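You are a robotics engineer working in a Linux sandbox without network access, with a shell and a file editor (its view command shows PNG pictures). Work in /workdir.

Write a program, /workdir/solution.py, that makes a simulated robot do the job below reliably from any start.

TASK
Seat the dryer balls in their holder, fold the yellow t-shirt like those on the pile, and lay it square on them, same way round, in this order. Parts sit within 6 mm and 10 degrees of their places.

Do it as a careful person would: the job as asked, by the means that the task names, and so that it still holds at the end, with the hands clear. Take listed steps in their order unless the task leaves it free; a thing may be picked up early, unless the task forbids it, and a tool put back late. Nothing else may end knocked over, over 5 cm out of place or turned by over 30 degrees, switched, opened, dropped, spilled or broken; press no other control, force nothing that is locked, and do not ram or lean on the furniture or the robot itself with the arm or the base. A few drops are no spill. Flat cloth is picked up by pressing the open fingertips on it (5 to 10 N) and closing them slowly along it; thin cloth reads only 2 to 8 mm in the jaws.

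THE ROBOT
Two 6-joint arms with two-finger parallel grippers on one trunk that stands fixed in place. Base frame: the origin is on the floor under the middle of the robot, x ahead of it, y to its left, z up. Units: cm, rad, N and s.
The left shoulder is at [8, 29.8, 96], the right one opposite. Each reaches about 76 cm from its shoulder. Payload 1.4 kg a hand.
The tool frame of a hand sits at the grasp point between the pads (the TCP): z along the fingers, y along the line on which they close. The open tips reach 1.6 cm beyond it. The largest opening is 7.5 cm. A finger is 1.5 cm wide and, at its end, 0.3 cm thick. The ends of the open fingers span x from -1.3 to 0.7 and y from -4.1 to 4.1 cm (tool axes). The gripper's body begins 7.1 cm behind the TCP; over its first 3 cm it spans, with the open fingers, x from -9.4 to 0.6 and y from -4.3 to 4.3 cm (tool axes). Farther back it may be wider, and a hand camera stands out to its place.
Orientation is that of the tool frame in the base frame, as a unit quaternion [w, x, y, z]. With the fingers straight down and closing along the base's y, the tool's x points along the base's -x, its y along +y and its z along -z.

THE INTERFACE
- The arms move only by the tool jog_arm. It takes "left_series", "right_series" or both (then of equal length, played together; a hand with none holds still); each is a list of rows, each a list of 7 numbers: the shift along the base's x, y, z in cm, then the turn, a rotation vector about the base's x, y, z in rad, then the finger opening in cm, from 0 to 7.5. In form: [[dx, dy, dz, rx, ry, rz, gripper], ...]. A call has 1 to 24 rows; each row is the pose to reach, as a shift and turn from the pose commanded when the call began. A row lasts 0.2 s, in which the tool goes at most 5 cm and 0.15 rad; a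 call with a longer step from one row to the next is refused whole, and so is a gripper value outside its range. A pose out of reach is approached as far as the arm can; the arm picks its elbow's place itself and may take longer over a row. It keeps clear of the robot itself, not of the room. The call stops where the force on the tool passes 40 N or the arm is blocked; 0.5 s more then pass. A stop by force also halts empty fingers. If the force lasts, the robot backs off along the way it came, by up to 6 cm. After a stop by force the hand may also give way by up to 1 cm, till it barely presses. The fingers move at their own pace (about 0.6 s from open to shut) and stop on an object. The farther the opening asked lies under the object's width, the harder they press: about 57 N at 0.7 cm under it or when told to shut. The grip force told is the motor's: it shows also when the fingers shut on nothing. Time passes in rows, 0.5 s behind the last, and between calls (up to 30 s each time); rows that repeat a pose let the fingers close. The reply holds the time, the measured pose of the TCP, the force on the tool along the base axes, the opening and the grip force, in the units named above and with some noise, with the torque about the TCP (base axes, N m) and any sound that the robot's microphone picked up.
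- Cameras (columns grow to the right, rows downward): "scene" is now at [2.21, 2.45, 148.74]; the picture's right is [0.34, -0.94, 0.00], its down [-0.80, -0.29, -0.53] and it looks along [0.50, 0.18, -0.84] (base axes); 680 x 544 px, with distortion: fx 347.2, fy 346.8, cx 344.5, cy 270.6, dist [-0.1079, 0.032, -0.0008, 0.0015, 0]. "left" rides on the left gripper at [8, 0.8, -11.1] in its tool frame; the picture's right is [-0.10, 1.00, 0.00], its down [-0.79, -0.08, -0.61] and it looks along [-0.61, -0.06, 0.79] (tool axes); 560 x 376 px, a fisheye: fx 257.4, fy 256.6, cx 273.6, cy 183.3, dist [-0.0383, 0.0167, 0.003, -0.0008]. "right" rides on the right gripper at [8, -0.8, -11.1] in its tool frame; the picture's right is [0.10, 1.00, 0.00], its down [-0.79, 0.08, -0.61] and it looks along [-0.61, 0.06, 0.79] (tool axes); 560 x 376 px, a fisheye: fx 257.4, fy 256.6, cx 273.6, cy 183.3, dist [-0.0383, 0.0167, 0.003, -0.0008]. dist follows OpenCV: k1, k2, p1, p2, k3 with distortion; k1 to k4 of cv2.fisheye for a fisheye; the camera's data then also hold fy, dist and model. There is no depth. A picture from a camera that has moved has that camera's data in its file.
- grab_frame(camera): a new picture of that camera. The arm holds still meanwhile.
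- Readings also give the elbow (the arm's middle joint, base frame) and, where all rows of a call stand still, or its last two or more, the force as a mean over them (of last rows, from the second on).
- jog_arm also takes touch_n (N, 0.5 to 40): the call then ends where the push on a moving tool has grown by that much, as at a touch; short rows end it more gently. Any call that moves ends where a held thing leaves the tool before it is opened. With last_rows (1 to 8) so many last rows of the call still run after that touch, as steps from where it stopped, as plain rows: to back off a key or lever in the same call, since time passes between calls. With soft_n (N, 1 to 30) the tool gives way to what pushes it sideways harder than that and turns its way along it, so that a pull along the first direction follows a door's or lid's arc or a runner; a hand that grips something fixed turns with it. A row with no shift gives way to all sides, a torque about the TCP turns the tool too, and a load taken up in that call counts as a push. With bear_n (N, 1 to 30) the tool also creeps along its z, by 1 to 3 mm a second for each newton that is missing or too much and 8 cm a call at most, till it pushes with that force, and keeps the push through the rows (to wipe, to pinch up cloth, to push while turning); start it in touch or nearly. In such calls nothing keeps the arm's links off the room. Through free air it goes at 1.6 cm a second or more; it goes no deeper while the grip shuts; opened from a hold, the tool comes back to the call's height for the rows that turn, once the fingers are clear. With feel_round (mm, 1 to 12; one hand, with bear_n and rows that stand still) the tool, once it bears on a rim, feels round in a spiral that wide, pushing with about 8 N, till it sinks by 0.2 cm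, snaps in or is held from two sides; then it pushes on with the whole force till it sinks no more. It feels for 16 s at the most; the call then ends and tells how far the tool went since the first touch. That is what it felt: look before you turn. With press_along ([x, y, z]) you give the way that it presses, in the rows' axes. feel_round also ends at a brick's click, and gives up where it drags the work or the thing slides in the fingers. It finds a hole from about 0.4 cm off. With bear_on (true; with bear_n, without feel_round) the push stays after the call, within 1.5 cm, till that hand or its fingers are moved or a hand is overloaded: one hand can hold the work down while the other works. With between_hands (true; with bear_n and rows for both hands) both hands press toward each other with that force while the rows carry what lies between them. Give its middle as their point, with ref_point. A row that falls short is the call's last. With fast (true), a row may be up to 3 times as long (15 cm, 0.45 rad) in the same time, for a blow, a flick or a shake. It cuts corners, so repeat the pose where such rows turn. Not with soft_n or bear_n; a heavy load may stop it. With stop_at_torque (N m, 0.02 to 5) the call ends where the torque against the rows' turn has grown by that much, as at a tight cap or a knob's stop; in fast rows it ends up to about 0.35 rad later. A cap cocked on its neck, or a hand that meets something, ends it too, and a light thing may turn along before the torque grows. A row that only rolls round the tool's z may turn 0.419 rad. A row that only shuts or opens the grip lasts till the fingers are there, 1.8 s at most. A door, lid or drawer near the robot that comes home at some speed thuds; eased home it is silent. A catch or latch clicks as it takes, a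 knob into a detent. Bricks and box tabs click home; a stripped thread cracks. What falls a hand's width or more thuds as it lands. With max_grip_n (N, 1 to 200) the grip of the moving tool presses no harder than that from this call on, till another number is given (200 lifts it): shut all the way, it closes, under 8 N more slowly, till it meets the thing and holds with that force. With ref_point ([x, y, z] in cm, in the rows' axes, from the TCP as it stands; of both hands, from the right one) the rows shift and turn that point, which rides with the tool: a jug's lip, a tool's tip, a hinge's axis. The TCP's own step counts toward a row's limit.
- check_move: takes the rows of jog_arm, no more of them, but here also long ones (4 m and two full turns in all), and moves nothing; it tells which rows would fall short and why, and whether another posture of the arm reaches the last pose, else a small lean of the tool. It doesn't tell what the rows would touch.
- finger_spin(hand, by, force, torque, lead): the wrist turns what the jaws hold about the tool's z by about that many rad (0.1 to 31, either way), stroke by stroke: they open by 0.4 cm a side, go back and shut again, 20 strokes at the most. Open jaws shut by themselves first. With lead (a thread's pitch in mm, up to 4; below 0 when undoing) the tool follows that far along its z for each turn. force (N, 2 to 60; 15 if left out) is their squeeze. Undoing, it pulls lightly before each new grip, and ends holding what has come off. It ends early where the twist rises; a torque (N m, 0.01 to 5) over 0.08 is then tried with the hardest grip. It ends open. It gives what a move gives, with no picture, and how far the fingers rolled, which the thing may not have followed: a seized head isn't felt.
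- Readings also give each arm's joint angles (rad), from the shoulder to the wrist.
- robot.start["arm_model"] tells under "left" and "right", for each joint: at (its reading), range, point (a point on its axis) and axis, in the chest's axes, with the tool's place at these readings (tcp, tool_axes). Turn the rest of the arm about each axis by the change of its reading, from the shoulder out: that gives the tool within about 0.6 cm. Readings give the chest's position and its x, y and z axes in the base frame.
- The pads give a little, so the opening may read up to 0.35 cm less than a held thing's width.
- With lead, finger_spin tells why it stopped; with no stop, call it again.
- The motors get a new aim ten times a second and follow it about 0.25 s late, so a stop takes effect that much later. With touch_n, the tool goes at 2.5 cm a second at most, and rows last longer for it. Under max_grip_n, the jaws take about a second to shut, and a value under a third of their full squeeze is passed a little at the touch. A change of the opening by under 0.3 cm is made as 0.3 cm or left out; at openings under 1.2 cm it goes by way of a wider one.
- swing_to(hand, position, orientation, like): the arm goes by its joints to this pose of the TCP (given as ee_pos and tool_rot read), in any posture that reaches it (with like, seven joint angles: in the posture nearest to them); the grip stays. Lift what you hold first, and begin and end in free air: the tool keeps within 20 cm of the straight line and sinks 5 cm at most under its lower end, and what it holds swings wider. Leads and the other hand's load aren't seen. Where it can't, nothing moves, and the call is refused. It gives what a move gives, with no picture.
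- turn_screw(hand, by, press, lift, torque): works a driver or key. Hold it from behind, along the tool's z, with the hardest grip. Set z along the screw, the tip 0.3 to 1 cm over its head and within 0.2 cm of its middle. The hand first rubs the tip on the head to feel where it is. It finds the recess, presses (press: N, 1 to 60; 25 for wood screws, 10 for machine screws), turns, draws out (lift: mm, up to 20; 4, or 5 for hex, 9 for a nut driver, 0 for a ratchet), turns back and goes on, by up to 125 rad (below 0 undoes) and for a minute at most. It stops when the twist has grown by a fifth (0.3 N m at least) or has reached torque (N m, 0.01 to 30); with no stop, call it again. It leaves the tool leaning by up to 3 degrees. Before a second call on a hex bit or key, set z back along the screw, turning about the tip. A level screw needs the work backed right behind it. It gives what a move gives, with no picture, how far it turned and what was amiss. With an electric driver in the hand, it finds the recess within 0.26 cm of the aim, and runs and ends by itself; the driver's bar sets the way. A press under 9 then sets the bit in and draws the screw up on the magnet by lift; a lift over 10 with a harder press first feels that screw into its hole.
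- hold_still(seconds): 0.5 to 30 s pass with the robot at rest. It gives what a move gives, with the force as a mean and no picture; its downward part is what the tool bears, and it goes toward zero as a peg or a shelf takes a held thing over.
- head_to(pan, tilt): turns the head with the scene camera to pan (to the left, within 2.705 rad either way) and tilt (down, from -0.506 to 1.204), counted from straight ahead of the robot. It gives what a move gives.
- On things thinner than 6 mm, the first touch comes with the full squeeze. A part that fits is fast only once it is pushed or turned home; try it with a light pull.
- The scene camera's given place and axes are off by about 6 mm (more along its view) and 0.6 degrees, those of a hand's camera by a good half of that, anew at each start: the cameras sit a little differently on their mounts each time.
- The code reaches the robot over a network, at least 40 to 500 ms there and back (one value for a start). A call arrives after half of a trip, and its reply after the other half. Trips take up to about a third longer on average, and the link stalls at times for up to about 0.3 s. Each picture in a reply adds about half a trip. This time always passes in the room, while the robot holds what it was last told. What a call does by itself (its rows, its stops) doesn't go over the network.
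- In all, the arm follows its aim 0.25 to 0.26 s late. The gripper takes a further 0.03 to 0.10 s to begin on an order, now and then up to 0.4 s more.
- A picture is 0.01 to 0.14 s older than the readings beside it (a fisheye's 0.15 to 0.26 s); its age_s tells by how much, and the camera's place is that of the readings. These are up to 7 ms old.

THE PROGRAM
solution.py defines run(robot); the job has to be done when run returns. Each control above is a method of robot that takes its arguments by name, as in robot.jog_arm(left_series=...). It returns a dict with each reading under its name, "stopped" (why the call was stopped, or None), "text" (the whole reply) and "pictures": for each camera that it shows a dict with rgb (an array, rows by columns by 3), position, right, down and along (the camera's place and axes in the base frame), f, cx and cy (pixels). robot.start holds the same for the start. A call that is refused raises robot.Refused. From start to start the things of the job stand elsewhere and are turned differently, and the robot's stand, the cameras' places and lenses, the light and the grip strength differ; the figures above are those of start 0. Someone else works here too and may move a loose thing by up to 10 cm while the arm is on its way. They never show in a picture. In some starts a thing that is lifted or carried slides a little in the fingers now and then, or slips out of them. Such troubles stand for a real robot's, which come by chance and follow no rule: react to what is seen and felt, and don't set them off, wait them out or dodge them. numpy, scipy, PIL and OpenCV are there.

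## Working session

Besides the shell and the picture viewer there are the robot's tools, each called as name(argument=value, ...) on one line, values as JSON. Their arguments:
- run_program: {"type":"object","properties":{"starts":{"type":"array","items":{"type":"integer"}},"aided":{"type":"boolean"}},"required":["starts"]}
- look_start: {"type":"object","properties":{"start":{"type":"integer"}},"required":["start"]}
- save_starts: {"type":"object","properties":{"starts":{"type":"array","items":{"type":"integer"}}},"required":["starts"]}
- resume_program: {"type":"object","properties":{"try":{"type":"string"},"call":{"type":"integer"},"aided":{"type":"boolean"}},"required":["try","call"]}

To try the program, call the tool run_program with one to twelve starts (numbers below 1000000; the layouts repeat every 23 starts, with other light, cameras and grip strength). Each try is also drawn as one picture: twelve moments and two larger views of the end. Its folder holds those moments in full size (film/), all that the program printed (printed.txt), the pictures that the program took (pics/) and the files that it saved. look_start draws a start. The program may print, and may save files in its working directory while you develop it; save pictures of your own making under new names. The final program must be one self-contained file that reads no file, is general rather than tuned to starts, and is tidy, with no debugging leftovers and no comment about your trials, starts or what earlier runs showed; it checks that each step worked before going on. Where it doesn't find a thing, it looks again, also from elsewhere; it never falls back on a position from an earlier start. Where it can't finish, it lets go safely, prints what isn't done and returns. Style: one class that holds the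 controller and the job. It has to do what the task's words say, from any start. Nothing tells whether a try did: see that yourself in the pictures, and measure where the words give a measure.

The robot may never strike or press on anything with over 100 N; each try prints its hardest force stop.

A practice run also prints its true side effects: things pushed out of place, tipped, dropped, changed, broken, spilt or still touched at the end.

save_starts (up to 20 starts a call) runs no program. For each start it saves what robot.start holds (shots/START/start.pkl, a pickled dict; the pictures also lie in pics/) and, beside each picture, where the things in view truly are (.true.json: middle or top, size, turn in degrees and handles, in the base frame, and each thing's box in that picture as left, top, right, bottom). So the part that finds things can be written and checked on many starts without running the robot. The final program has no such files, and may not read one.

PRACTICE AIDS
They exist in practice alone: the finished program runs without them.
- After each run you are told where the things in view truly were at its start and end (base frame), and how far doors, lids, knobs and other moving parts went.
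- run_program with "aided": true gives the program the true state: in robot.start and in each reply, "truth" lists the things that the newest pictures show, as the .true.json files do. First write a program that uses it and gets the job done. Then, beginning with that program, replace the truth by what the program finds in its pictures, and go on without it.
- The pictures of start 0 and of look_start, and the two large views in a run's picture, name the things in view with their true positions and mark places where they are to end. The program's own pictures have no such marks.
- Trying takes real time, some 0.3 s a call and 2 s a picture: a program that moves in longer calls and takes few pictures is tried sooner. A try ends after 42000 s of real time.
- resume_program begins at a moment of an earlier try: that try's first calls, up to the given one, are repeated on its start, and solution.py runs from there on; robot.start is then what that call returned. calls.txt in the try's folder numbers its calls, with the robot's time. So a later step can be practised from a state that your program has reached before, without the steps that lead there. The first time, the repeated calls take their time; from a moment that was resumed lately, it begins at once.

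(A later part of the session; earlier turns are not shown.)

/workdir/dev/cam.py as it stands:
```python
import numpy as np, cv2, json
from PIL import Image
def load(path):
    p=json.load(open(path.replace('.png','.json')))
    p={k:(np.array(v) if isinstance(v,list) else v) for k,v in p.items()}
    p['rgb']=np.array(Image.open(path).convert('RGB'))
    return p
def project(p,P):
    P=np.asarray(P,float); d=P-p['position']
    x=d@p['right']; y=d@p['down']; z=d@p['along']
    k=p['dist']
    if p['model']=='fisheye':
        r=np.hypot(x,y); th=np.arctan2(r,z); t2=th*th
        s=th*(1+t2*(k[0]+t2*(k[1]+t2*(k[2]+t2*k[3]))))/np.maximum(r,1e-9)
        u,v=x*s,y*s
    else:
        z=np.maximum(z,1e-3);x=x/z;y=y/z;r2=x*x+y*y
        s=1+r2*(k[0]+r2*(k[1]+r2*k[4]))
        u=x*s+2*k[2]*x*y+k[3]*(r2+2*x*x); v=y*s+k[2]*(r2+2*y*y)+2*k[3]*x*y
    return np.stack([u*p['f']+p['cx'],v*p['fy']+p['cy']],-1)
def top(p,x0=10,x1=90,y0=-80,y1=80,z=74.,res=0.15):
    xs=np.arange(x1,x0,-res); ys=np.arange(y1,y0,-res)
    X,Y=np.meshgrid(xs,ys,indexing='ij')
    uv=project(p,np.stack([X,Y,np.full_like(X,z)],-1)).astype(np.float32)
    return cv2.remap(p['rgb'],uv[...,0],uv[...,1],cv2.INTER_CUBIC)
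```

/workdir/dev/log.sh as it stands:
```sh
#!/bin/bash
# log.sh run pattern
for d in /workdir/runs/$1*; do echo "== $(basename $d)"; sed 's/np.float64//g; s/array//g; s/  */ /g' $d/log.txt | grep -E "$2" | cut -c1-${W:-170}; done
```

```bash
cd /workdir; W=200 dev/log.sh 041 '^(DRAG|RESULT|HALF| watch| packet| tow| hem |SURVEY)' | grep -v -E '^SURVEY [0-9]{1,2}\.' | grep -v -E '^SURVEY 1[0-9]{2}\.' ; cat dev/big.py
```

```text
== 041_start299
HALF left 35.81 pull 9.26 31.21 -6.5
HALF right 35.81 pull 9.26 33.01 6.5
 hem -1.96 [-8.2 9.2]
 packet [53.6 3.3] 0.0 L 18.8 W 21.4 fill 0.84
SURVEY 312.0 4157 edge 30.6 holder [42.7 38.1] 94.98 0.44 pile [ 57.3 -22.1] -22.5 0.9
 packet [53.4 3.3] 0.0 L 18.8 W 21.0 fill 0.85
 tow bend 1.3 ok False len 60.76 max x 78.08 r 72.33
DRAG [47.6 -3.6] [ 49.3 -26.3] turn -22.5 lift 11
 watch [0.7 1.4] -1.2 0.54 short 1.53 aside -0.47
 watch [0. 0.4] 0.0 0.51 short 0.36 aside -0.13
 packet [ 57.9 -21.9] -27.5 L 16.86 W 21.26 fill 0.85
RESULT [0.5 0.5] -5.0 16.86 21.26
== 041_start300
 packet [57.2 0.3] 2.0 L 33.82 W 24.56 fill 0.75
HALF left 32.6 pull 14.58 30.4 -7.45
HALF right 32.6 pull 14.58 30.9 5.55
 hem -4.75 [-8.7 9.3]
 packet [53.8 -2.3] 0.0 L 22.0 W 24.2 fill 0.74
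SURVEY 422.4 5160 edge 27.0 holder [53.3 17.6] 125.46 0.4 pile [ 49.2 -65.6] 39.75 0.71
 packet [53.6 -2.4] -1.0 L 21.72 W 23.98 fill 0.75
 tow bend 21.11 ok True len 56.96 max x 50.08 r 58.24
DRAG [ 43.6 -13. ] [ 48.5 -80.2] turn 40.75 lift 18
 watch [2.1 6. ] 14.4 0.32 short 5.89 aside 2.39
 watch [1.4 5.1] 6.0 0.36 short 4.7 aside 0.3
 watch [2.7 4.4] -9.6 0.42 short 5.06 aside -2.88
 watch [2.2 6.5] 0.0 0.44 short 6.29 aside -1.34
 packet [ 49. -62.] 25.75 L 20.22 W 31.63 fill 0.72
RESULT [2.2 2.9] -14.0 20.22 31.63
== 041_start302
HALF left 39.24 pull 13.93 34.54 -8.02
HALF right 39.24 pull 13.93 37.54 4.98
 hem -0.05 [-7.7 10. ]
 packet [54. -0.2] 27.0 L 19.55 W 21.24 fill 0.81
SURVEY 351.9 4364 edge 32.8 holder [55.5 25.9] 146.23 0.69 pile [ 51.8 -55.1] -6.0 0.87
 packet [53.7 -0.2] 28.0 L 19.43 W 21.33 fill 0.8
 tow bend 20.23 ok True len 66.07 max x 71.39 r 66.66
DRAG [50.4 -9. ] [ 44.1 -60.6] turn -34.0 lift 11
 watch [-0.3 2.8] 3.6 0.7 short 1.63 aside -0.23
 watch [-1.9 2.7] 8.4 0.69 short 0.39 aside 0.47
 packet [ 50.6 -52.7] 0.0 L 20.0 W 22.2 fill 0.83
RESULT [-1.4 2.3] 6.0 20.0 22.2
== 041_start303
== 041_start304
 packet [52.8 -2.7] 6.0 L 38.22 W 17.55 fill 0.83
HALF left 37.13 pull 11.62 32.43 -8.93
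HALF right 37.13 pull 11.62 35.73 4.04
 hem -1.12 [-4.7 10.1]
 packet [54.9 -5.6] 13.0 L 18.83 W 18.6 fill 0.81
SURVEY 335.4 4522 edge 31.8 holder [57.6 24.2] -174.89 0.64 pile [ 61.9 -40.7] -19.5 0.96
 packet [54.6 -5.7] 11.0 L 19.07 W 18.23 fill 0.81
 tow bend 1.92 ok False len 71.9 max x 82.79 r 78.32
DRAG [ 48.8 -12.4] [ 53.5 -43.6] turn -30.5 lift 14
 watch [2.5 1.7] -14.4 0.53 short 3.0 aside -3.54
 watch [ 0.9 -0.3] 7.2 0.69 short 0.47 aside 2.21
 watch [0.1 0. ] 6.0 0.6 short 0.09 aside 1.52
 watch [-0. -0.2] 4.8 0.49 short -0.16 aside 1.29
 packet [ 59.1 -39.1] -36.5 L 19.21 W 19.77 fill 0.8
RESULT [-3.2 0.6] -17.0 19.21 19.77
== 041_start306
== 041_start310
HALF left 14.35 pull 4.06 13.35 -6.03
HALF right 14.35 pull 4.06 9.95 4.37
 packet [45.9 -0.4] 4.0 L 35.59 W 22.58 fill 0.73
HALF left 34.56 pull 4.35 31.16 -6.79
HALF right 34.56 pull 4.35 32.36 6.21
 hem -2.01 [-5.2 7.2]
 packet [55.1 -2.5] 0.0 L 17.4 W 21.8 fill 0.76
SURVEY 438.9 5949 edge 19.0 holder [45.9 25.9] 138.2 0.65 pile [ 37.7 -48.2] -6.75 1.06
 packet [54.9 -2.4] 0.0 L 17.4 W 21.6 fill 0.76
 tow bend 15.65 ok True len 45.1 max x 54.12 r 48.9
DRAG [ 49.2 -10.2] [ 31.1 -55.2] turn -6.75 lift 14
 watch [0.9 2.3] -3.6 0.58 short 2.43 aside -1.21
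 watch [-0. 0.4] 2.4 0.57 short 0.29 aside 0.47
 packet [ 37.8 -42.6] 2.25 L 17.95 W 30.75 fill 0.73
RESULT [-0.6 5.5] 9.0 17.95 30.75
== 041_start312
HALF left 37.15 pull 8.63 35.05 -6.01
HALF right 37.15 pull 8.63 33.85 6.22
 hem -0.49 [-7.2 8.4]
 packet [52.9 0.5] -15.0 L 18.39 W 17.74 fill 0.91
SURVEY 397.1 5379 edge 25.0 holder [43.3 29.3] 164.87 0.55 pile [ 50.7 -39.1] -1.5 1.04
 packet [52.7 0.4] -15.0 L 18.34 W 17.7 fill 0.9
 tow bend 12.74 ok True len 56.04 max x 66.09 r 60.09
DRAG [43.8 -4.8] [ 43.2 -46.2] turn 13.5 lift 18
 watch [ 1.4 -0.4] -13.2 0.83 short 0.73 aside -2.69
 watch [ 1. -1.] -2.4 0.81 short 0.02 aside 0.1
 packet [ 52. -41.2] -6.5 L 19.17 W 18.61 fill 0.83
RESULT [ 1.4 -2.2] -5.0 19.17 18.61
== 041_start314
HALF left 37.0 pull 12.09 34.4 -5.75
HALF right 37.0 pull 12.09 34.3 5.72
 hem -2.29 [-8. 8.8]
 packet [55.3 -1.4] 7.0 L 19.76 W 20.13 fill 0.78
SURVEY 391.7 5420 edge 31.8 holder [59.3 24. ] 177.94 0.55 pile [ 60.4 -52.7] 17.25 0.88
 packet [55. -1.2] 9.0 L 19.62 W 20.26 fill 0.77
 tow bend 17.01 ok True len 55.22 max x 70.05 r 64.76
DRAG [ 49. -10.4] [ 55.8 -62.7] turn 8.25 lift 11
 watch [1. 3.8] 10.8 0.53 short 3.45 aside 1.8
 watch [-1.2 5.3] 1.2 0.51 short 3.13 aside -1.91
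 watch [-2.9 4.4] 12.0 0.53 short 1.27 aside 0.46
 watch [-4. 3.4] 12.0 0.52 short -0.11 aside 0.4
 packet [ 56.7 -52.5] 26.25 L 19.57 W 23.24 fill 0.87
RESULT [-3.6 1.3] 9.0 19.57 23.24
== 041_start316
 packet [57.6 8.1] -16.0 L 33.12 W 25.91 fill 0.72
HALF left 33.26 pull 13.69 28.96 -7.03
HALF right 33.26 pull 13.69 28.56 3.37
 packet [57.3 7.7] -13.0 L 32.58 W 25.81 fill 0.73
HALF left 33.46 pull 13.71 29.46 -6.78
HALF right 33.46 pull 13.71 28.86 3.62
 packet [57.3 7.7] -12.0 L 32.75 W 25.75 fill 0.73
HALF left 33.37 pull 13.67 28.77 -6.93
HALF right 33.37 pull 13.67 28.67 3.47
 packet [57.2 7.3] -10.0 L 32.17 W 25.66 fill 0.74
== 041_start318
== 041_start319
"""big.py xc yc D cols run:idx ... : rectified scene pictures"""
import sys,os
sys.path.insert(0,'/workdir/dev')
from cam import *
xc,yc,D=map(float,sys.argv[1:4]); cols=int(sys.argv[4]); S=int(os.environ.get('S',360)); Z=float(os.environ.get('Z',74.5)); ims=[]
for a in sys.argv[5:]:
    r,ns=a.split(':')
    for n in ns.split(','):
        im=top(load(f'/workdir/runs/{r}/pics/{int(n):03d}_scene.png'),x0=xc-D/2,x1=xc+D/2,y0=yc-D/2,y1=yc+D/2,res=D/S,z=Z)[:S,:S].copy()
        for g in range(-100,101,10):
            k=int((xc+D/2-g)*S/D); cv2.line(im,(0,k),(5,k),(255,0,0)); cv2.putText(im,str(g),(6,k+3),0,0.3,(255,0,0))
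            k=int((yc+D/2-g)*S/D); cv2.line(im,(k,S-5),(k,S),(255,0,0)); cv2.putText(im,str(g),(k-6,S-7),0,0.3,(255,0,0))
        cv2.putText(im,r.replace('start','')+' '+n,(35,12),0,0.4,(255,0,0),1); ims.append(im)
while len(ims)%cols: ims.append(ims[0]*0)
Image.fromarray(np.vstack([np.hstack(ims[i:i+cols]) for i in range(0,len(ims),cols)])).save('/tmp/a.png')
```

```bash
cd /workdir; ls; wc -l src/*; cat build.py; cat src/a_head*
```

```text
build.py
dev
pics
runs
shots
solution.py
src
src_v1
src_v2
src_v3
src_v3b
start0
  276 src/a_head.py
  310 src/b_move.py
  351 src/c_see.py
  432 src/d_job.py
 1369 total
"""build.py [final|trial.py]"""
import sys
s=''.join(open(f'/workdir/src/{n}.py').read() for n in ('a_head','b_move','c_see','d_job')).replace('\n\nclass Laundry','\n\n\nclass Laundry').replace('\n\n\n\nclass','\n\n\nclass')
if sys.argv[1:]==['final']: s=''.join(l for l in s.splitlines(True) if not l.rstrip().endswith('#DBG'))
elif sys.argv[1:]: s+='\n'+open(sys.argv[1]).read()
open('/workdir/solution.py','w').write(s)
"""Seat the dryer balls, fold the yellow t-shirt and lay it on the pile.

Lengths are in cm and angles in degrees. Things are located with the scene camera; just before a
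hand takes or sets down something, its own camera tells how far its readings are off at that place.
A hand's position is that of the middle of its fingertips.
"""
import itertools
from types import SimpleNamespace
import os, time, builtins  #DBG

import cv2
import numpy as np
from scipy import ndimage
from scipy.spatial import cKDTree
from scipy.spatial.transform import Rotation as Rot

HANDS = ('left', 'right')
SIDE = {'left': 1, 'right': -1}
OTHER = {'left': 'right', 'right': 'left'}
UP = np.array([0., 0., 1.])
TIP = np.array([-0.3, 0., 1.6])  # middle of the fingertips, tool axes
DOWN = Rot.from_matrix(np.diag([-1., 1., -1.]))
# Outer corners of the gripper's body and of its camera, from the fingertips.
BULK = np.array([[10, 0, -11.5], [-9.1, 4.3, -8.7], [-9.1, -4.3, -8.7], [0.9, 4.3, -8.7], [0.9, -4.3, -8.7]])
# Spheres round a hand that must keep off the trunk's upper corner and the upper arm.
HAND_SPHERES = np.array([[-2.8, 0, -3], [8.5, 0, -13.4], [-4.4, 0, -8.1]])
HAND_RADII, TRUNK_CORNER, UPPER_ARM = (7.9, 4.2, 9.5), (14.3, 41, 84.3), (10.3, 30)
# Radii round the points that posture gives along an arm, which must keep off the other arm's.
ARM_RADII = np.array([8.2, 5.9, 4.8, 5.6, 4, 6.8, 5, 1.5, 3.9])
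JOINT_RANGES = np.array([[-2.58, 3.01], [-1.53, 2.05], [0.035, 3.05],
                         [-1.535, 1.535], [0.035, 3.10], [-2.059, 2.059]])
HEAD_TILT = 0.95
# How far below a touch to aim for a press of some 6 N, by the distance from the shoulder.
PRESS_DEPTH = ((32, 46, 58, 63), (0.9, 1.3, 2.1, 2.6))

TABLE, TABLE_DEPTH = 74.0, 52.0
BALL_RADIUS, BALL_Z, SEATED_Z = 2.42, TABLE + 2.35, TABLE + 2.9
HOLDER_HALF, HOLDER_TOP = (10.0, 3.6), TABLE + 2.1
CUPS, CUP_RADIUS = np.array([[-6.4, 0], [0, 0], [6.4, 0]]), 2.55
BALL_GRIP, BALL_TO_TIP = 4.0, np.array([0, 0, 0.9])
PILE_TOP = TABLE + 4.1
# Half the outline of a folded shirt, from the collar round to the fold.
FOLDED_OUTLINE = [(8.9, 0), (9.3, 4.4), (8.3, 6), (7.2, 8), (5.8, 8.7), (2, 8.6), (-3, 8.2),
                  (-7.8, 8.2), (-8.8, 6.8), (-9.4, 3), (-9.6, 0)]
# A spread shirt's outline without the sleeve: along the hem and one side, and from shoulder to neck.
BODY_OUTLINE = [(0, -7), (0, 13.5), (20, 14)], [(32.5, 13), (37.3, 5), (36.3, 2), (36.3, -2), (37.3, -5)]
SHIRT_WIDTH, SHIRT_LENGTH, SHIRT_AREA = 28.0, 37.5, 1095.0
FOLD_LINE = 8.1  # from the shirt's middle to a side's fold
OVERLAP = 2.0  # of the collar beyond the hem in a folded shirt
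DRAWBAR = 13.0  # from the hand to where a half-lifted folded shirt drags
PIVOT = 18.0  # from the hand to the point about which it swings a folded shirt that lies
np.set_printoptions(precision=1, suppress=True, linewidth=170)  #DBG
_log = open('log.txt', 'a') if '_start' in os.getcwd() else None  #DBG
START = int(os.getcwd().split('_start')[1]) if '_start' in os.getcwd() else 0  #DBG
def note(*a): builtins.print(*[round(float(x), 2) if isinstance(x, (float, np.floating)) else x for x in a], file=_log, flush=True)  #DBG


def vec(*values):
    return np.array(values, float)


def at(point, z):
    return vec(point[0], point[1], z)


def level(points, z):
    """Points of the plane, raised to the height z."""
    return np.concatenate([points, np.broadcast_to(z, points.shape[:-1])[..., None]], -1)


def norm(v):
    return np.linalg.norm(v, axis=-1)


def unit(v):
    return v / np.maximum(norm(v), 1e-9)[..., None]


def perp(u):
    return vec(-u[1], u[0])


def heading(u):
    return np.degrees(np.arctan2(u[1], u[0]))


def toward(angle):
    return vec(np.cos(np.radians(angle)), np.sin(np.radians(angle)))


def wrap(angle):
    return (angle + 180) % 360 - 180


def grid(half, step):
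    """Offsets that fill a square, one a row."""
    line = np.arange(-half, half + step / 2, step)
    return np.stack(np.meshgrid(line, line), -1).reshape(-1, 2)


def placed(points, centre, yaw):
    """Points given along and across a thing, in the base frame."""
    u = toward(yaw)
    return centre + np.asarray(points, float) @ np.array([u, perp(u)])


def along_line(corners):
    """Points about 1 cm apart along a line of corners, and the direction of the line at each."""
    points, directions = [], []
    for a, b in zip(np.array(corners, float), np.array(corners[1:], float)):
        count = int(np.ceil(norm(b - a)))
        points += [a + (b - a) * (k + 0.5) / count for k in range(count)]
        directions += [unit(b - a)] * count
    return np.array(points), np.array(directions)


def arc(start, end, height, angles):
    """Places between start and end, with their heights, on a bow that is flatter than a circle."""
    middle, radius = (start + end) / 2, (start - end) / 2
    return [(middle + radius * toward(t)[0], 0.8 + height * abs(radius) * toward(t)[1]) for t in angles]


def about_z(angle):
    return Rot.from_euler('z', angle, degrees=True)


def leaning(tilt, direction):
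    """The turn that swings a hanging tool's tips out in the given direction."""
    return Rot.from_rotvec(at(-perp(toward(direction)), 0) * np.radians(tilt))


def orient(yaw, tilt=0.0):
    """Fingers down, closing across the direction yaw and tilted out along it."""
    return leaning(tilt, yaw) * about_z(yaw) * DOWN


def tilt_of(rot):
    return np.degrees(np.arccos(np.clip(-rot.apply(UP)[2], -1, 1)))


def shoulder(hand):
    return vec(6, 30 * SIDE[hand], 96)


def azimuth(hand, point):
    return heading(point[:2] - shoulder(hand)[:2])


def distance(hand, points):
    return norm(points[..., :2] - shoulder(hand)[:2])


def posture(hand, tip, rot):
    """The arm's margin to its limits (below zero: out of reach) and points along its body."""
    upper, fore = 26.4, 25.224
    axes, side, origin = rot.as_matrix(), SIDE[hand], shoulder(hand)
    wrist = tip - axes @ (TIP + vec(4.4, 0, 16.63)) - origin
    out = unit(at(wrist, 0))
    across, z = at(perp(out), 0), axes[:, 2]
    pitch = np.arctan2(-z[2], z @ out)
    pitch += 2 * np.pi * (pitch < -2.0)
    radius, height = wrist @ out - 2 - 7.4 * np.cos(pitch), wrist[2] + 7.4 * np.sin(pitch)
    span = np.hypot(radius, height)
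    if span > upper + fore - 0.05:
        return -1, None
    bend = np.arccos(np.clip((span ** 2 - upper ** 2 - fore ** 2) / (2 * upper * fore), -1, 1))
    lift = np.arctan2(radius, height) - np.arctan2(fore * np.sin(bend), upper + fore * np.cos(bend))
    zero = np.cross(across, UP * np.sin(pitch) - out * np.cos(pitch))
    joints = vec(-side * np.arctan2(out[1], out[0]), lift, bend + 0.2402,
                 pitch - lift - bend - 0.2402 + np.pi / 2,
                 np.pi / 2 + side * np.arcsin(np.clip(z @ across, -1, 1)),
                 -side * np.arctan2(np.cross(zero, -axes[:, 0]) @ z, -zero @ axes[:, 0]))
    margin = min(np.min(joints - JOINT_RANGES[:, 0]), np.min(JOINT_RANGES[:, 1] - joints),
                 (upper + fore - span) / 25)
    elbow = origin + out * (2 + upper * np.sin(lift)) + UP * upper * np.cos(lift)
    forearm = origin + out * (2 + radius) + UP * height - elbow
    body = [elbow + forearm * k for k in (0, 0.25, 0.5, 0.75, 1)]
    body += [tip + axes @ k for k in ([-4.5, 0, -17.5], [-3, 0, -10], [8, 0, -12], [0, 0, -3])]
    return margin, np.array(body)


def trunk_gap(tip, rot):
    """How far a hand stays from the robot's trunk and upper arms."""
    centres = abs(tip + rot.apply(HAND_SPHERES))
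    gaps = np.minimum(norm(np.maximum(centres - TRUNK_CORNER, 0)), norm(centres[:, :2] - UPPER_ARM))
    return np.min(gaps - HAND_RADII)


def within_reach(hand, tip, rot):
    """The orientation, tilted away from the shoulder as little as reach needs; else None."""
    best, found = 0.03, None
    for tilt in range(0, 110, 3):
        tilted = leaning(tilt, azimuth(hand, tip)) * rot
        margin = posture(hand, tip, tilted)[0]
        if margin > 0.1:
            return tilted
        if margin > best + 0.004:
            best, found = margin, tilted
    return found


def towing_path(start, first, goal, last, allowed):
    """Points and headings for a hand that tows a thing, turning it from heading first to last.

    The thing's tail follows a curve, as wide as the points that are allowed to the hand permit.
    """
    t = np.linspace(0, 1, 400)[:, None]
    begin, end = start - DRAWBAR * toward(first), goal - DRAWBAR * toward(last)
    for bend in np.array([0.4, 0.32, 0.24, 0.17, 0.1, 0.05]) * norm(end - begin):
        tail = ((1 - t) ** 3 * begin + 3 * t * (1 - t) ** 2 * (begin + 0.2 * norm(end - begin) * toward(first))
                + 3 * t * t * (1 - t) * (end - bend * toward(last)) + t ** 3 * end)
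        ahead = unit(np.gradient(tail, axis=0))
        points = tail + DRAWBAR * ahead
        if allowed(points).all():
            break
    gone = np.r_[0, np.cumsum(norm(np.diff(points, axis=0)))]
    picks = np.searchsorted(gone, np.linspace(0, gone[-1] - 1e-6, 11))
    note('  tow bend', bend, 'ok', allowed(points).all(), 'len', gone[-1], 'max x', points[:, 0].max(), 'r', distance('right', points).max())  #DBG
    return points[picks], heading(ahead[picks].T), gone[picks]


def project(picture, points):
    """Pixel positions of points in the base frame."""
    rays = np.asarray(points, float) - picture['position']
    x, y, z = (rays @ picture[axis] for axis in ('right', 'down', 'along'))
    k = picture['dist']
    if picture['model'] == 'fisheye':
        radius = np.maximum(np.hypot(x, y), 1e-9)
        angle = np.arctan2(radius, z)
        scale = angle * np.polyval([k[3], k[2], k[1], k[0], 1], angle ** 2) / radius
        u, v = x * scale, y * scale
    else:
        x, y = x / np.maximum(z, 1e-3), y / np.maximum(z, 1e-3)
        r2 = x * x + y * y
        scale = np.polyval([k[4], k[1], k[0], 1], r2)
        u = x * scale + 2 * k[2] * x * y + k[3] * (r2 + 2 * x * x)
        v = y * scale + k[2] * (r2 + 2 * y * y) + 2 * k[3] * x * y
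    return np.stack([u * picture['f'] + picture['cx'], v * picture['fy'] + picture['cy']], -1)


def sample(picture, layer, points):
    """What a layer of the picture holds where the points appear; NaN outside the picture."""
    pixels = project(picture, points)
    flat = pixels.reshape(-1, 2).astype(np.float32)
    padded = np.resize(flat, (len(flat) // 1000 + 1, 1000, 2))
    values = cv2.remap(picture[layer], padded, None, cv2.INTER_LINEAR, borderValue=(np.nan,) * 4)
    depth = picture[layer].shape[2:]
    return values.reshape(-1, *depth)[:len(flat)].reshape(*pixels.shape[:-1], *depth)


def develop(picture, hidden=None):
    """Adds colour layers, taken relative to the table's grey so that the light drops out."""
    log = np.log(cv2.GaussianBlur(picture['rgb'].astype(np.float32), (0, 0), 0.6) + 6)
    colour = np.dstack([log[..., 0] - log[..., 1], log[..., 1] - log[..., 2], log[..., 1]])
    grey = (abs(colour[..., 0] - 0.05) < 0.2) & (abs(colour[..., 1] - 0.1) < 0.25)
    if grey.any():
        grey &= colour[..., 2] >= np.percentile(colour[..., 2][grey], 60)
        colour -= np.median(colour[grey], 0)
    red, yellow, _ = np.moveaxis(colour, -1, 0)
    layers = {
        'colour': colour,
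        'yellow': (yellow > 0.4) & (red < 0.65 * yellow) & (red > -0.1),
        'wood': np.clip((red - 0.06) / 0.16, 0, 1) * (yellow < 1.5 * red) * (yellow > 0.35 * red),
        'red': np.clip((red - 0.15) / 0.4, 0, 1) * (yellow < 0.4 * red)}
    for name, layer in layers.items():
        layers[name] = layer.astype(np.float32)
        if hidden is not None:
            layers[name][hidden] = np.nan
    return {**picture, **layers}


def from_above(picture, layer, low, high, z, step):
    """A layer redrawn as seen from above on the level z, and the place of each of its cells."""
    xy = np.stack(np.meshgrid(np.arange(low[0], high[0], step), np.arange(low[1], high[1], step),
                              indexing='ij'), -1)
    return sample(picture, layer, level(xy, z)), xy
```

```bash
cd /workdir; cat src/b_move*
```

```text
class LaundryJob:
    """The robot's controller and the job it does."""

    def __init__(self, robot):
        self.robot, self.now = robot, robot.start
        self.aim = {hand: (self.tip(hand), self.rot(hand), min(self.opening(hand), 7.5)) for hand in HANDS}
        self.sag = {hand: np.zeros(3) for hand in HANDS}  # reading less command
        self.shift = {}  # for each hand: reading less place in the scene picture
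        self.wide = set()  # hands that rest far out to the side
        self.obstacles = np.empty((0, 3))
        self.scene = self.edge = self.holder = self.pile = self.shirt = self.lane = self.hem = self.front = None
        self.t0 = time.time()  #DBG

    # ------------------------------------------------------------------ moving

    def rot(self, hand):
        return Rot.from_quat(np.roll(self.now[hand + '_tool_rot'], -1))

    def tip(self, hand):
        return self.now[hand + '_ee_pos'] + self.rot(hand).apply(TIP)

    def opening(self, hand):
        return self.now[hand + '_opening']

    def shift_of(self, hand):
        """The hand's known offset from the scene picture, or else the other hand's."""
        return self.shift.get(hand, next(iter(self.shift.values()), np.zeros(2)))

    def learn_shift(self, hand, seen):
        self.shift[hand] = 0.4 * self.shift.get(hand, seen) + 0.6 * seen

    def series(self, poses):
        """The rows of jog_arm for each hand's poses."""
        rows = {hand + '_series': [] for hand in poses}
        for hand, path in poses.items():
            origin, turn = self.aim[hand][0] - self.aim[hand][1].apply(TIP), np.zeros(3)
            for tip, rot, grip in path:
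                short = (rot * self.aim[hand][1].inv()).as_rotvec()
                turn = min(short, short - 2 * np.pi * unit(short), key=lambda way: norm(way - turn))
                rows[hand + '_series'].append(np.r_[tip - rot.apply(TIP) - origin, turn, grip].tolist())
        return rows

    def steps(self, paths, speed):
        """The way points, cut into steps that fit a row and keep the hands in time."""
        poses = {hand: [self.aim[hand]] for hand in paths}
        for stage in zip(*paths.values()):
            legs, count = {}, 1
            for hand, (tip, rot, grip, *pace) in zip(paths, stage):
                start = poses[hand][-1]
                way = np.zeros(3) if tip is None else tip - self.sag[hand] - start[0]
                turn = np.zeros(3) if rot is None else (rot * start[1].inv()).as_rotvec()
                legs[hand] = start, way, turn, start[2] if grip is None else grip
                count = max(count, int(np.ceil(max(norm(way) / min(speed, *pace, 4.7), norm(turn) / 0.14))))
            for hand, (start, way, turn, grip) in legs.items():
                poses[hand] += [(start[0] + way * k, Rot.from_rotvec(turn * k) * start[1], grip)
                                for k in np.arange(1, count + 1) / count]
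        return {hand: path[1:] for hand, path in poses.items()}

    def move(self, paths, speed=4.7, free=True):
        """Takes the hands through their way points (tip, rot, opening[, speed]); None keeps a value.

        free tells that the hands end in the air. Returns False if they ran into something.
        """
        poses = self.steps(paths, speed)
        while any(poses.values()):
            part = {hand: path[:24] for hand, path in poses.items()}
            self.now = self.robot.jog_arm(**self.series(part))
            done, stopped = len(part[next(iter(part))]), self.now['stopped']
            if stopped:
                done = 1 + np.argmin(sum(norm([pose[0] for pose in path] - self.tip(hand))
                                         for hand, path in part.items()))
            self.aim.update({hand: path[done - 1] for hand, path in part.items()})
            poses = {hand: path[done:] for hand, path in poses.items()}
            if stopped or any('reach' in key for key in self.now):
                note('  STOPPED', self.now['t'], stopped, [(k, v) for k, v in self.now.items() if 'reach' in k], [self.tip(h) for h in paths])  #DBG
                for hand in paths:
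                    self.aim[hand] = (self.tip(hand) - self.sag[hand], self.rot(hand), self.aim[hand][2])
                if stopped and 'left the' not in stopped:
                    return False
                poses = self.steps({hand: [(tip + self.sag[hand], rot, grip) for tip, rot, grip in path]
                                    for hand, path in poses.items()}, 4.7)
        for hand in paths if free else ():
            tip, rot, grip = self.aim[hand]
            self.sag[hand] = self.tip(hand) - tip
            if (self.rot(hand) * rot.inv()).magnitude() > 0.1:
                note('  ROT OFF', hand, (self.rot(hand) * rot.inv()).magnitude())  #DBG
                self.aim[hand] = (tip, self.rot(hand), grip)
        return True

    @staticmethod
    def pose(hand, tip, rot, opening=None, *speed):
        """A way point that is tilted further where reach needs it, and clear of the trunk."""
        tilted = within_reach(hand, tip, rot) if posture(hand, tip, rot)[0] < 0.03 else None
        rot = rot if tilted is None else tilted
        return (tip + vec(max(0, 1.3 - trunk_gap(tip, rot)), 0, 0), rot, opening, *speed)

    def travel(self, hand, tip, rot, opening=None, start=None):
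        """Way points round the shoulder to a pose in the air, which keep the wrist off its stop."""
        first, last = (vec(azimuth(hand, point), distance(hand, point), point[2],
                           *(about_z(-azimuth(hand, point)) * turned * DOWN.inv()).as_rotvec())
                       for point, turned, *_ in (start or self.aim[hand], (tip, rot)))
        points = []
        for angle, radius, z, *turn in first + np.outer([1 / 3, 2 / 3], last - first):
            between = at(shoulder(hand)[:2] + max(radius, 24) * toward(angle), max(z, min(max(first[2], last[2]), 90)))
            points.append(self.pose(hand, between, about_z(angle) * Rot.from_rotvec(turn) * DOWN))
        return points + [self.pose(hand, tip, rot, opening)]

    def park(self, *hands):
        """Lifts the hands and takes them out of the scene camera's way."""
        paths = {}
        for hand in hands:
            rest = vec(12, 48 * SIDE[hand], 100) if hand in self.wide else vec(19, 42 * SIDE[hand], 100)
            if norm(self.tip(hand) - rest) > 3:
                lifted = self.pose(hand, at(self.tip(hand), max(self.tip(hand)[2], 86)), self.aim[hand][1])
                paths[hand] = [lifted] + self.travel(hand, rest, orient(azimuth(hand, rest), 9), start=lifted)
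        if paths:
            self.move(paths)

    def room(self, points):
        """How far the points lie from the holder and the pile."""
        return cKDTree(self.obstacles[:, :2]).query(points)[0]

    def headroom(self, tip, rot):
        """How far the gripper's body and camera stay above the table and what stands on it."""
        corners = tip + rot.apply(BULK)
        near = norm(corners[:, None, :2] - self.obstacles[:, :2]) < 3
        return np.min(corners[:, 2] - np.max(near * self.obstacles[:, 2], axis=1, initial=TABLE))

    def clear_pose(self, hand, tip, rot, *speed):
        """A way point that is in reach, raised where the gripper's bulk needs it."""
        rise = max(0, 1.2 - self.headroom(*self.pose(hand, tip, rot)[:2]))
        return self.pose(hand, tip + rise * UP, rot, None, *speed)

    def stances(self, hand, tips, yaw, turns, span):
        """Ways to hold a hand along the tips, each as cost, orientations and points on the arm.

        tips[1] is where it takes hold; turns tells how the held thing has turned at each tip.
        """
        found = []
        for swing, tilt in itertools.product(range(-span, span + 1, 15), (0, 10, 20, 28, 36, 43)):
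            first = orient(yaw + swing, tilt)
            if posture(hand, tips[1], first)[0] < 0.04 or trunk_gap(tips[1], first) < 1:
                continue
            rots = [first if k == 1 else within_reach(hand, tip, turn * first)
                    for k, (tip, turn) in enumerate(zip(tips, turns))]
            if all(rot is not None for rot in rots):
                margins, bodies = zip(*(posture(hand, *pose) for pose in zip(tips, rots)))
                low = np.maximum(0, 1.2 - vec(*map(self.headroom, tips, rots)))
                cost = abs(swing) + (0.04 if tips[1][2] < TABLE + 1 else 0.01) * tilt ** 2
                cost += 300 * max(0, 0.1 - min(margins)) + 40 * low[1] + 12 * low.max()
                found.append((cost, rots, np.array(bodies)))
        return found

    def choose_stance(self, tips, yaws, turns, span):
        """The best orientations along each hand's tips that are in reach and keep the arms apart."""
        ranked = []
        for choice in itertools.product(*(self.stances(h, tips[h], yaws[h], turns, span) for h in tips)):
            apart = norm(choice[0][2][:, :, None] - choice[-1][2][:, None]) - ARM_RADII[:, None] - ARM_RADII
            gap = apart.min() if len(choice) == 2 else 99
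            ranked.append((sum(stance[0] for stance in choice) + 15 * max(0, 3.5 - gap), gap, choice))
        narrowest = -1
        for cost, gap, choice in sorted(ranked, key=lambda entry: entry[0]):
            if gap < narrowest:
                continue
            rots = {hand: stance[1] for hand, stance in zip(tips, choice)}
            ways = {h: self.travel(h, tips[h][0], rots[h][0])
                    + [self.pose(h, *pose) for pose in zip(tips[h][1:], rots[h][1:])] for h in tips}
            rows = self.series({h: [(*pose[:2], 4) for pose in way] for h, way in ways.items()})
            verdict = self.robot.check_move(**rows)['text']
            if 'short' not in verdict:
                note('  stance', [(round(heading(-r[1].apply([1, 0, 0]))), round(tilt_of(r[1])), round(tilt_of(r[-2]))) for r in rots.values()], 'gap', gap, 'cost', cost)  #DBG
                return rots
            note('   refused, gap', gap, 'cost', cost, verdict[:300])  #DBG
            narrowest = gap + 0.5 if len(choice) == 2 else 0
        note('  NO STANCE', [t[1] for t in tips.values()])  #DBG
        return None

    # ------------------------------------------------------------------ handling cloth

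    def plan(self, routes, yaws, turns, span):
        """Each hand's tips and orientations along its route, with a pose in the air at either end."""
        tips = {hand: np.array([at(route[0], TABLE + 8), *route, route[-1] + 7 * UP]) + at(self.shift_of(hand), 0)
                for hand, route in routes.items()}
        turns = turns or [Rot.identity()] * len(routes[next(iter(routes))])
        return tips, self.choose_stance(tips, yaws, [turns[0], *turns, turns[-1]], span)

    def touch_down(self, hands, tips, rots, width):
        """Takes the open hands to their first spots and down, until each lags behind: it touches.

        Returns where they were sent last, or None if they did not get there.
        """
        tilts = {hand: tilt_of(rots[hand][1]) for hand in hands}
        self.move({hand: self.travel(hand, tips[hand][0], rots[hand][0], width)
                   + [(tips[hand][1] + (3 + 0.03 * tilts[hand]) * UP, rots[hand][1], width, 3.5)]
                   for hand in hands})
        if max(norm(self.tip(hand) - tips[hand][1] - 3 * UP) for hand in hands) > 4:
            note('  NOT THERE', [self.tip(h) for h in hands])  #DBG
            return None
        targets = {hand: tips[hand][1] + (0.03 * tilts[hand] - 0.6) * UP for hand in hands}
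        self.move({hand: [(target + 1.4 * UP, None, None, 1.5), (target, None, None, 0.7)]
                   for hand, target in targets.items()}, free=False)
        for _ in range(4):
            hovering = [hand for hand in targets if self.tip(hand)[2] - targets[hand][2] < 0.5]
            if not hovering:
                break
            targets.update({hand: targets[hand] - 0.8 * UP for hand in hovering})
            self.move({hand: [(targets[hand], None, None, 0.7)] for hand in hovering}, free=False)
        return targets

    def slide(self, spots, yaws, way):
        """Presses the open fingertips on the cloth at the spots and slides it that way over the table."""
        tips, rots = self.plan({hand: [at(spot, TABLE), at(spot + way, TABLE)] for hand, spot in spots.items()},
                               yaws, None, 30)
        note('SLIDE', spots, way)  #DBG
        if rots and self.touch_down(spots, tips, rots, 4):
            paths, goals, aims = {}, {hand: self.tip(hand) + at(way, 0) for hand in spots}, {}
            for hand, goal in goals.items():
                first, last = 0.8 * np.interp(distance(hand, tips[hand][1:3]), *PRESS_DEPTH)
                aims[hand] = goal - last * UP
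                paths[hand] = [(self.tip(hand) - first * UP, None, None, 0.7), (aims[hand], rots[hand][2], None, 1.2)]
            for _ in range(3):
                self.move(paths, free=False)
                lags = {hand: at(goal - self.tip(hand), 0) for hand, goal in goals.items()}
                note('  slid', lags, [self.now[h + '_contact_force'] for h in spots])  #DBG
                if max(map(norm, lags.values())) < 0.6:
                    break
                aims = {hand: aims[hand] + np.clip(lags[hand], -2, 2) for hand in spots}
                paths = {hand: [(aim, None, None, 1.2)] for hand, aim in aims.items()}
            self.move({hand: [(goal + 0.3 * UP, None, None, 1), (goal + 2 * UP, None, None, 1.5),
                              (goal + 7 * UP, rots[hand][3], None)] for hand, goal in goals.items()})
        self.park(*spots)

    def pinch(self, spots, tips, rots, width, firmer=0.0):
        """Presses the open fingertips on the cloth at the spots and closes them along it.

        Returns by how much each hand had to be moved from its planned tip to get there.
        """
        targets = self.touch_down(spots, tips, rots, width)
        if targets is None:
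            return {}
        paths, offsets = {}, {}
        for hand, spot in spots.items():
            seen, tilt = self.seen_shift(hand), tilt_of(rots[hand][1])
            if seen is not None and tilt < 15:
                self.learn_shift(hand, seen)
            shift, out = self.shift_of(hand), unit(rots[hand][1].apply(UP)[:2])
            if seen is not None:  # the lower the camera is, the less it tells of distance
                shift = seen - np.interp(tilt, (25, 40), (0, 1)) * ((seen - shift) @ out) * out
            goal = spot[:2] + shift + 0.6 * min(1, tilt / 20) * out
            offsets[hand] = at(goal - tips[hand][1][:2], 0)
            skid = 0.015 * tilt * toward(azimuth(hand, goal))
            touch = at(targets[hand][:2] + goal - skid - self.tip(hand)[:2], self.tip(hand)[2])
            note('  touch', hand, self.tip(hand), 'target', targets[hand], 'goal', goal, self.now[hand + '_contact_force'])  #DBG
            pressed = touch - (np.interp(distance(hand, goal), *PRESS_DEPTH) + firmer) * UP
            paths[hand] = [(at(targets[hand], touch[2] + 1.2), None, None), (touch + 1.2 * UP, None, None, 1),
                           (touch + 0.4 * UP, None, None), (pressed + 0.3 * UP, None, None, 0.8)]
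            closing = [gap for gap in width - 0.8 * np.arange(1, 4) if gap > 1.2] + [0, 0, 0]
            paths[hand] += [(pressed - 0.2 * (k % 2) * UP, None, gap) for k, gap in enumerate(closing)]
        self.move(paths, free=False)
        for hand in spots: note('  closed', hand, self.now['t'], self.tip(hand), self.now[hand + '_contact_force'], self.opening(hand))  #DBG
        return offsets

    def holds_cloth(self, hands):
        return all(self.aim[hand][2] == 0 and 0.08 < self.opening(hand) < 2.5 for hand in hands)

    def take_hold(self, spots, tips, rots, width):
        """Pinches the cloth at the spots, deeper in it where that fails.

        Returns each hand's poses along the rest of its tips, or None if the cloth was not caught.
        """
        offsets = self.pinch(spots, tips, rots, width)
        missed = {hand: self.inside(spot, self.depth_in_shirt(spot[None])[0] + 0.6)
                  for hand, spot in spots.items() if not self.holds_cloth([hand])}
        if offsets and missed:
            self.move({hand: [(self.tip(hand) + 3 * UP, None, None, 1.5)] for hand in missed})
            offsets.update(self.pinch(missed, tips, rots, width, 0.5))
        if not self.holds_cloth(spots):
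            self.release(spots)
            return None
        return {hand: list(zip(tips[hand][2:-1] + offsets[hand], rots[hand][2:-1])) for hand in spots}

    def grasp(self, routes, yaws, turns=None, width=3.5, span=30):
        """Takes hold of the cloth at the start of each hand's route; returns what take_hold does."""
        tips, rots = self.plan(routes, yaws, turns, span)
        return rots and self.take_hold({hand: route[0][:2] for hand, route in routes.items()}, tips, rots, width)

    def draw(self, poses, first, last, speed, offset=(0, 0)):
        """Takes the cloth through a slice of the poses, moved by the offset; tells if it is still held."""
        paths = {hand: [self.clear_pose(hand, tip + at(offset, 0), rot) for tip, rot in path[first:last]]
                 for hand, path in poses.items()}
        for path in paths.values() if last is None else ():
            path[-1] += (0.7 * speed,)
        held = self.move(paths, speed, free=False) and self.holds_cloth(poses)
        note('  drawn', held, self.now['t'], [(self.tip(h), self.opening(h), self.now[h + '_contact_force']) for h in poses])  #DBG
        return held

    def release(self, hands, away=(0, 0), apart=0.0):
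        """Lets go of the cloth and parks the hands, which first move that way and apart as they rise."""
        paths = {}
        for hand in hands:
            tip, rot = self.aim[hand][0] + self.sag[hand], self.aim[hand][1]
            tip[2] = max(tip[2], self.tip(hand)[2] - 0.2)
            aside = vec(away[0], away[1] + SIDE[hand] * apart, 0)
            paths[hand] = [(tip + 0.2 * k * UP, None, 3.0) for k in (1, 2, 3)]
            paths[hand] += [self.clear_pose(hand, tip + rise * UP + aside, rot, pace)
                            for rise, pace in ((2, 2), (7, 3.5))]
        self.move(paths)
        self.park(*hands)
```

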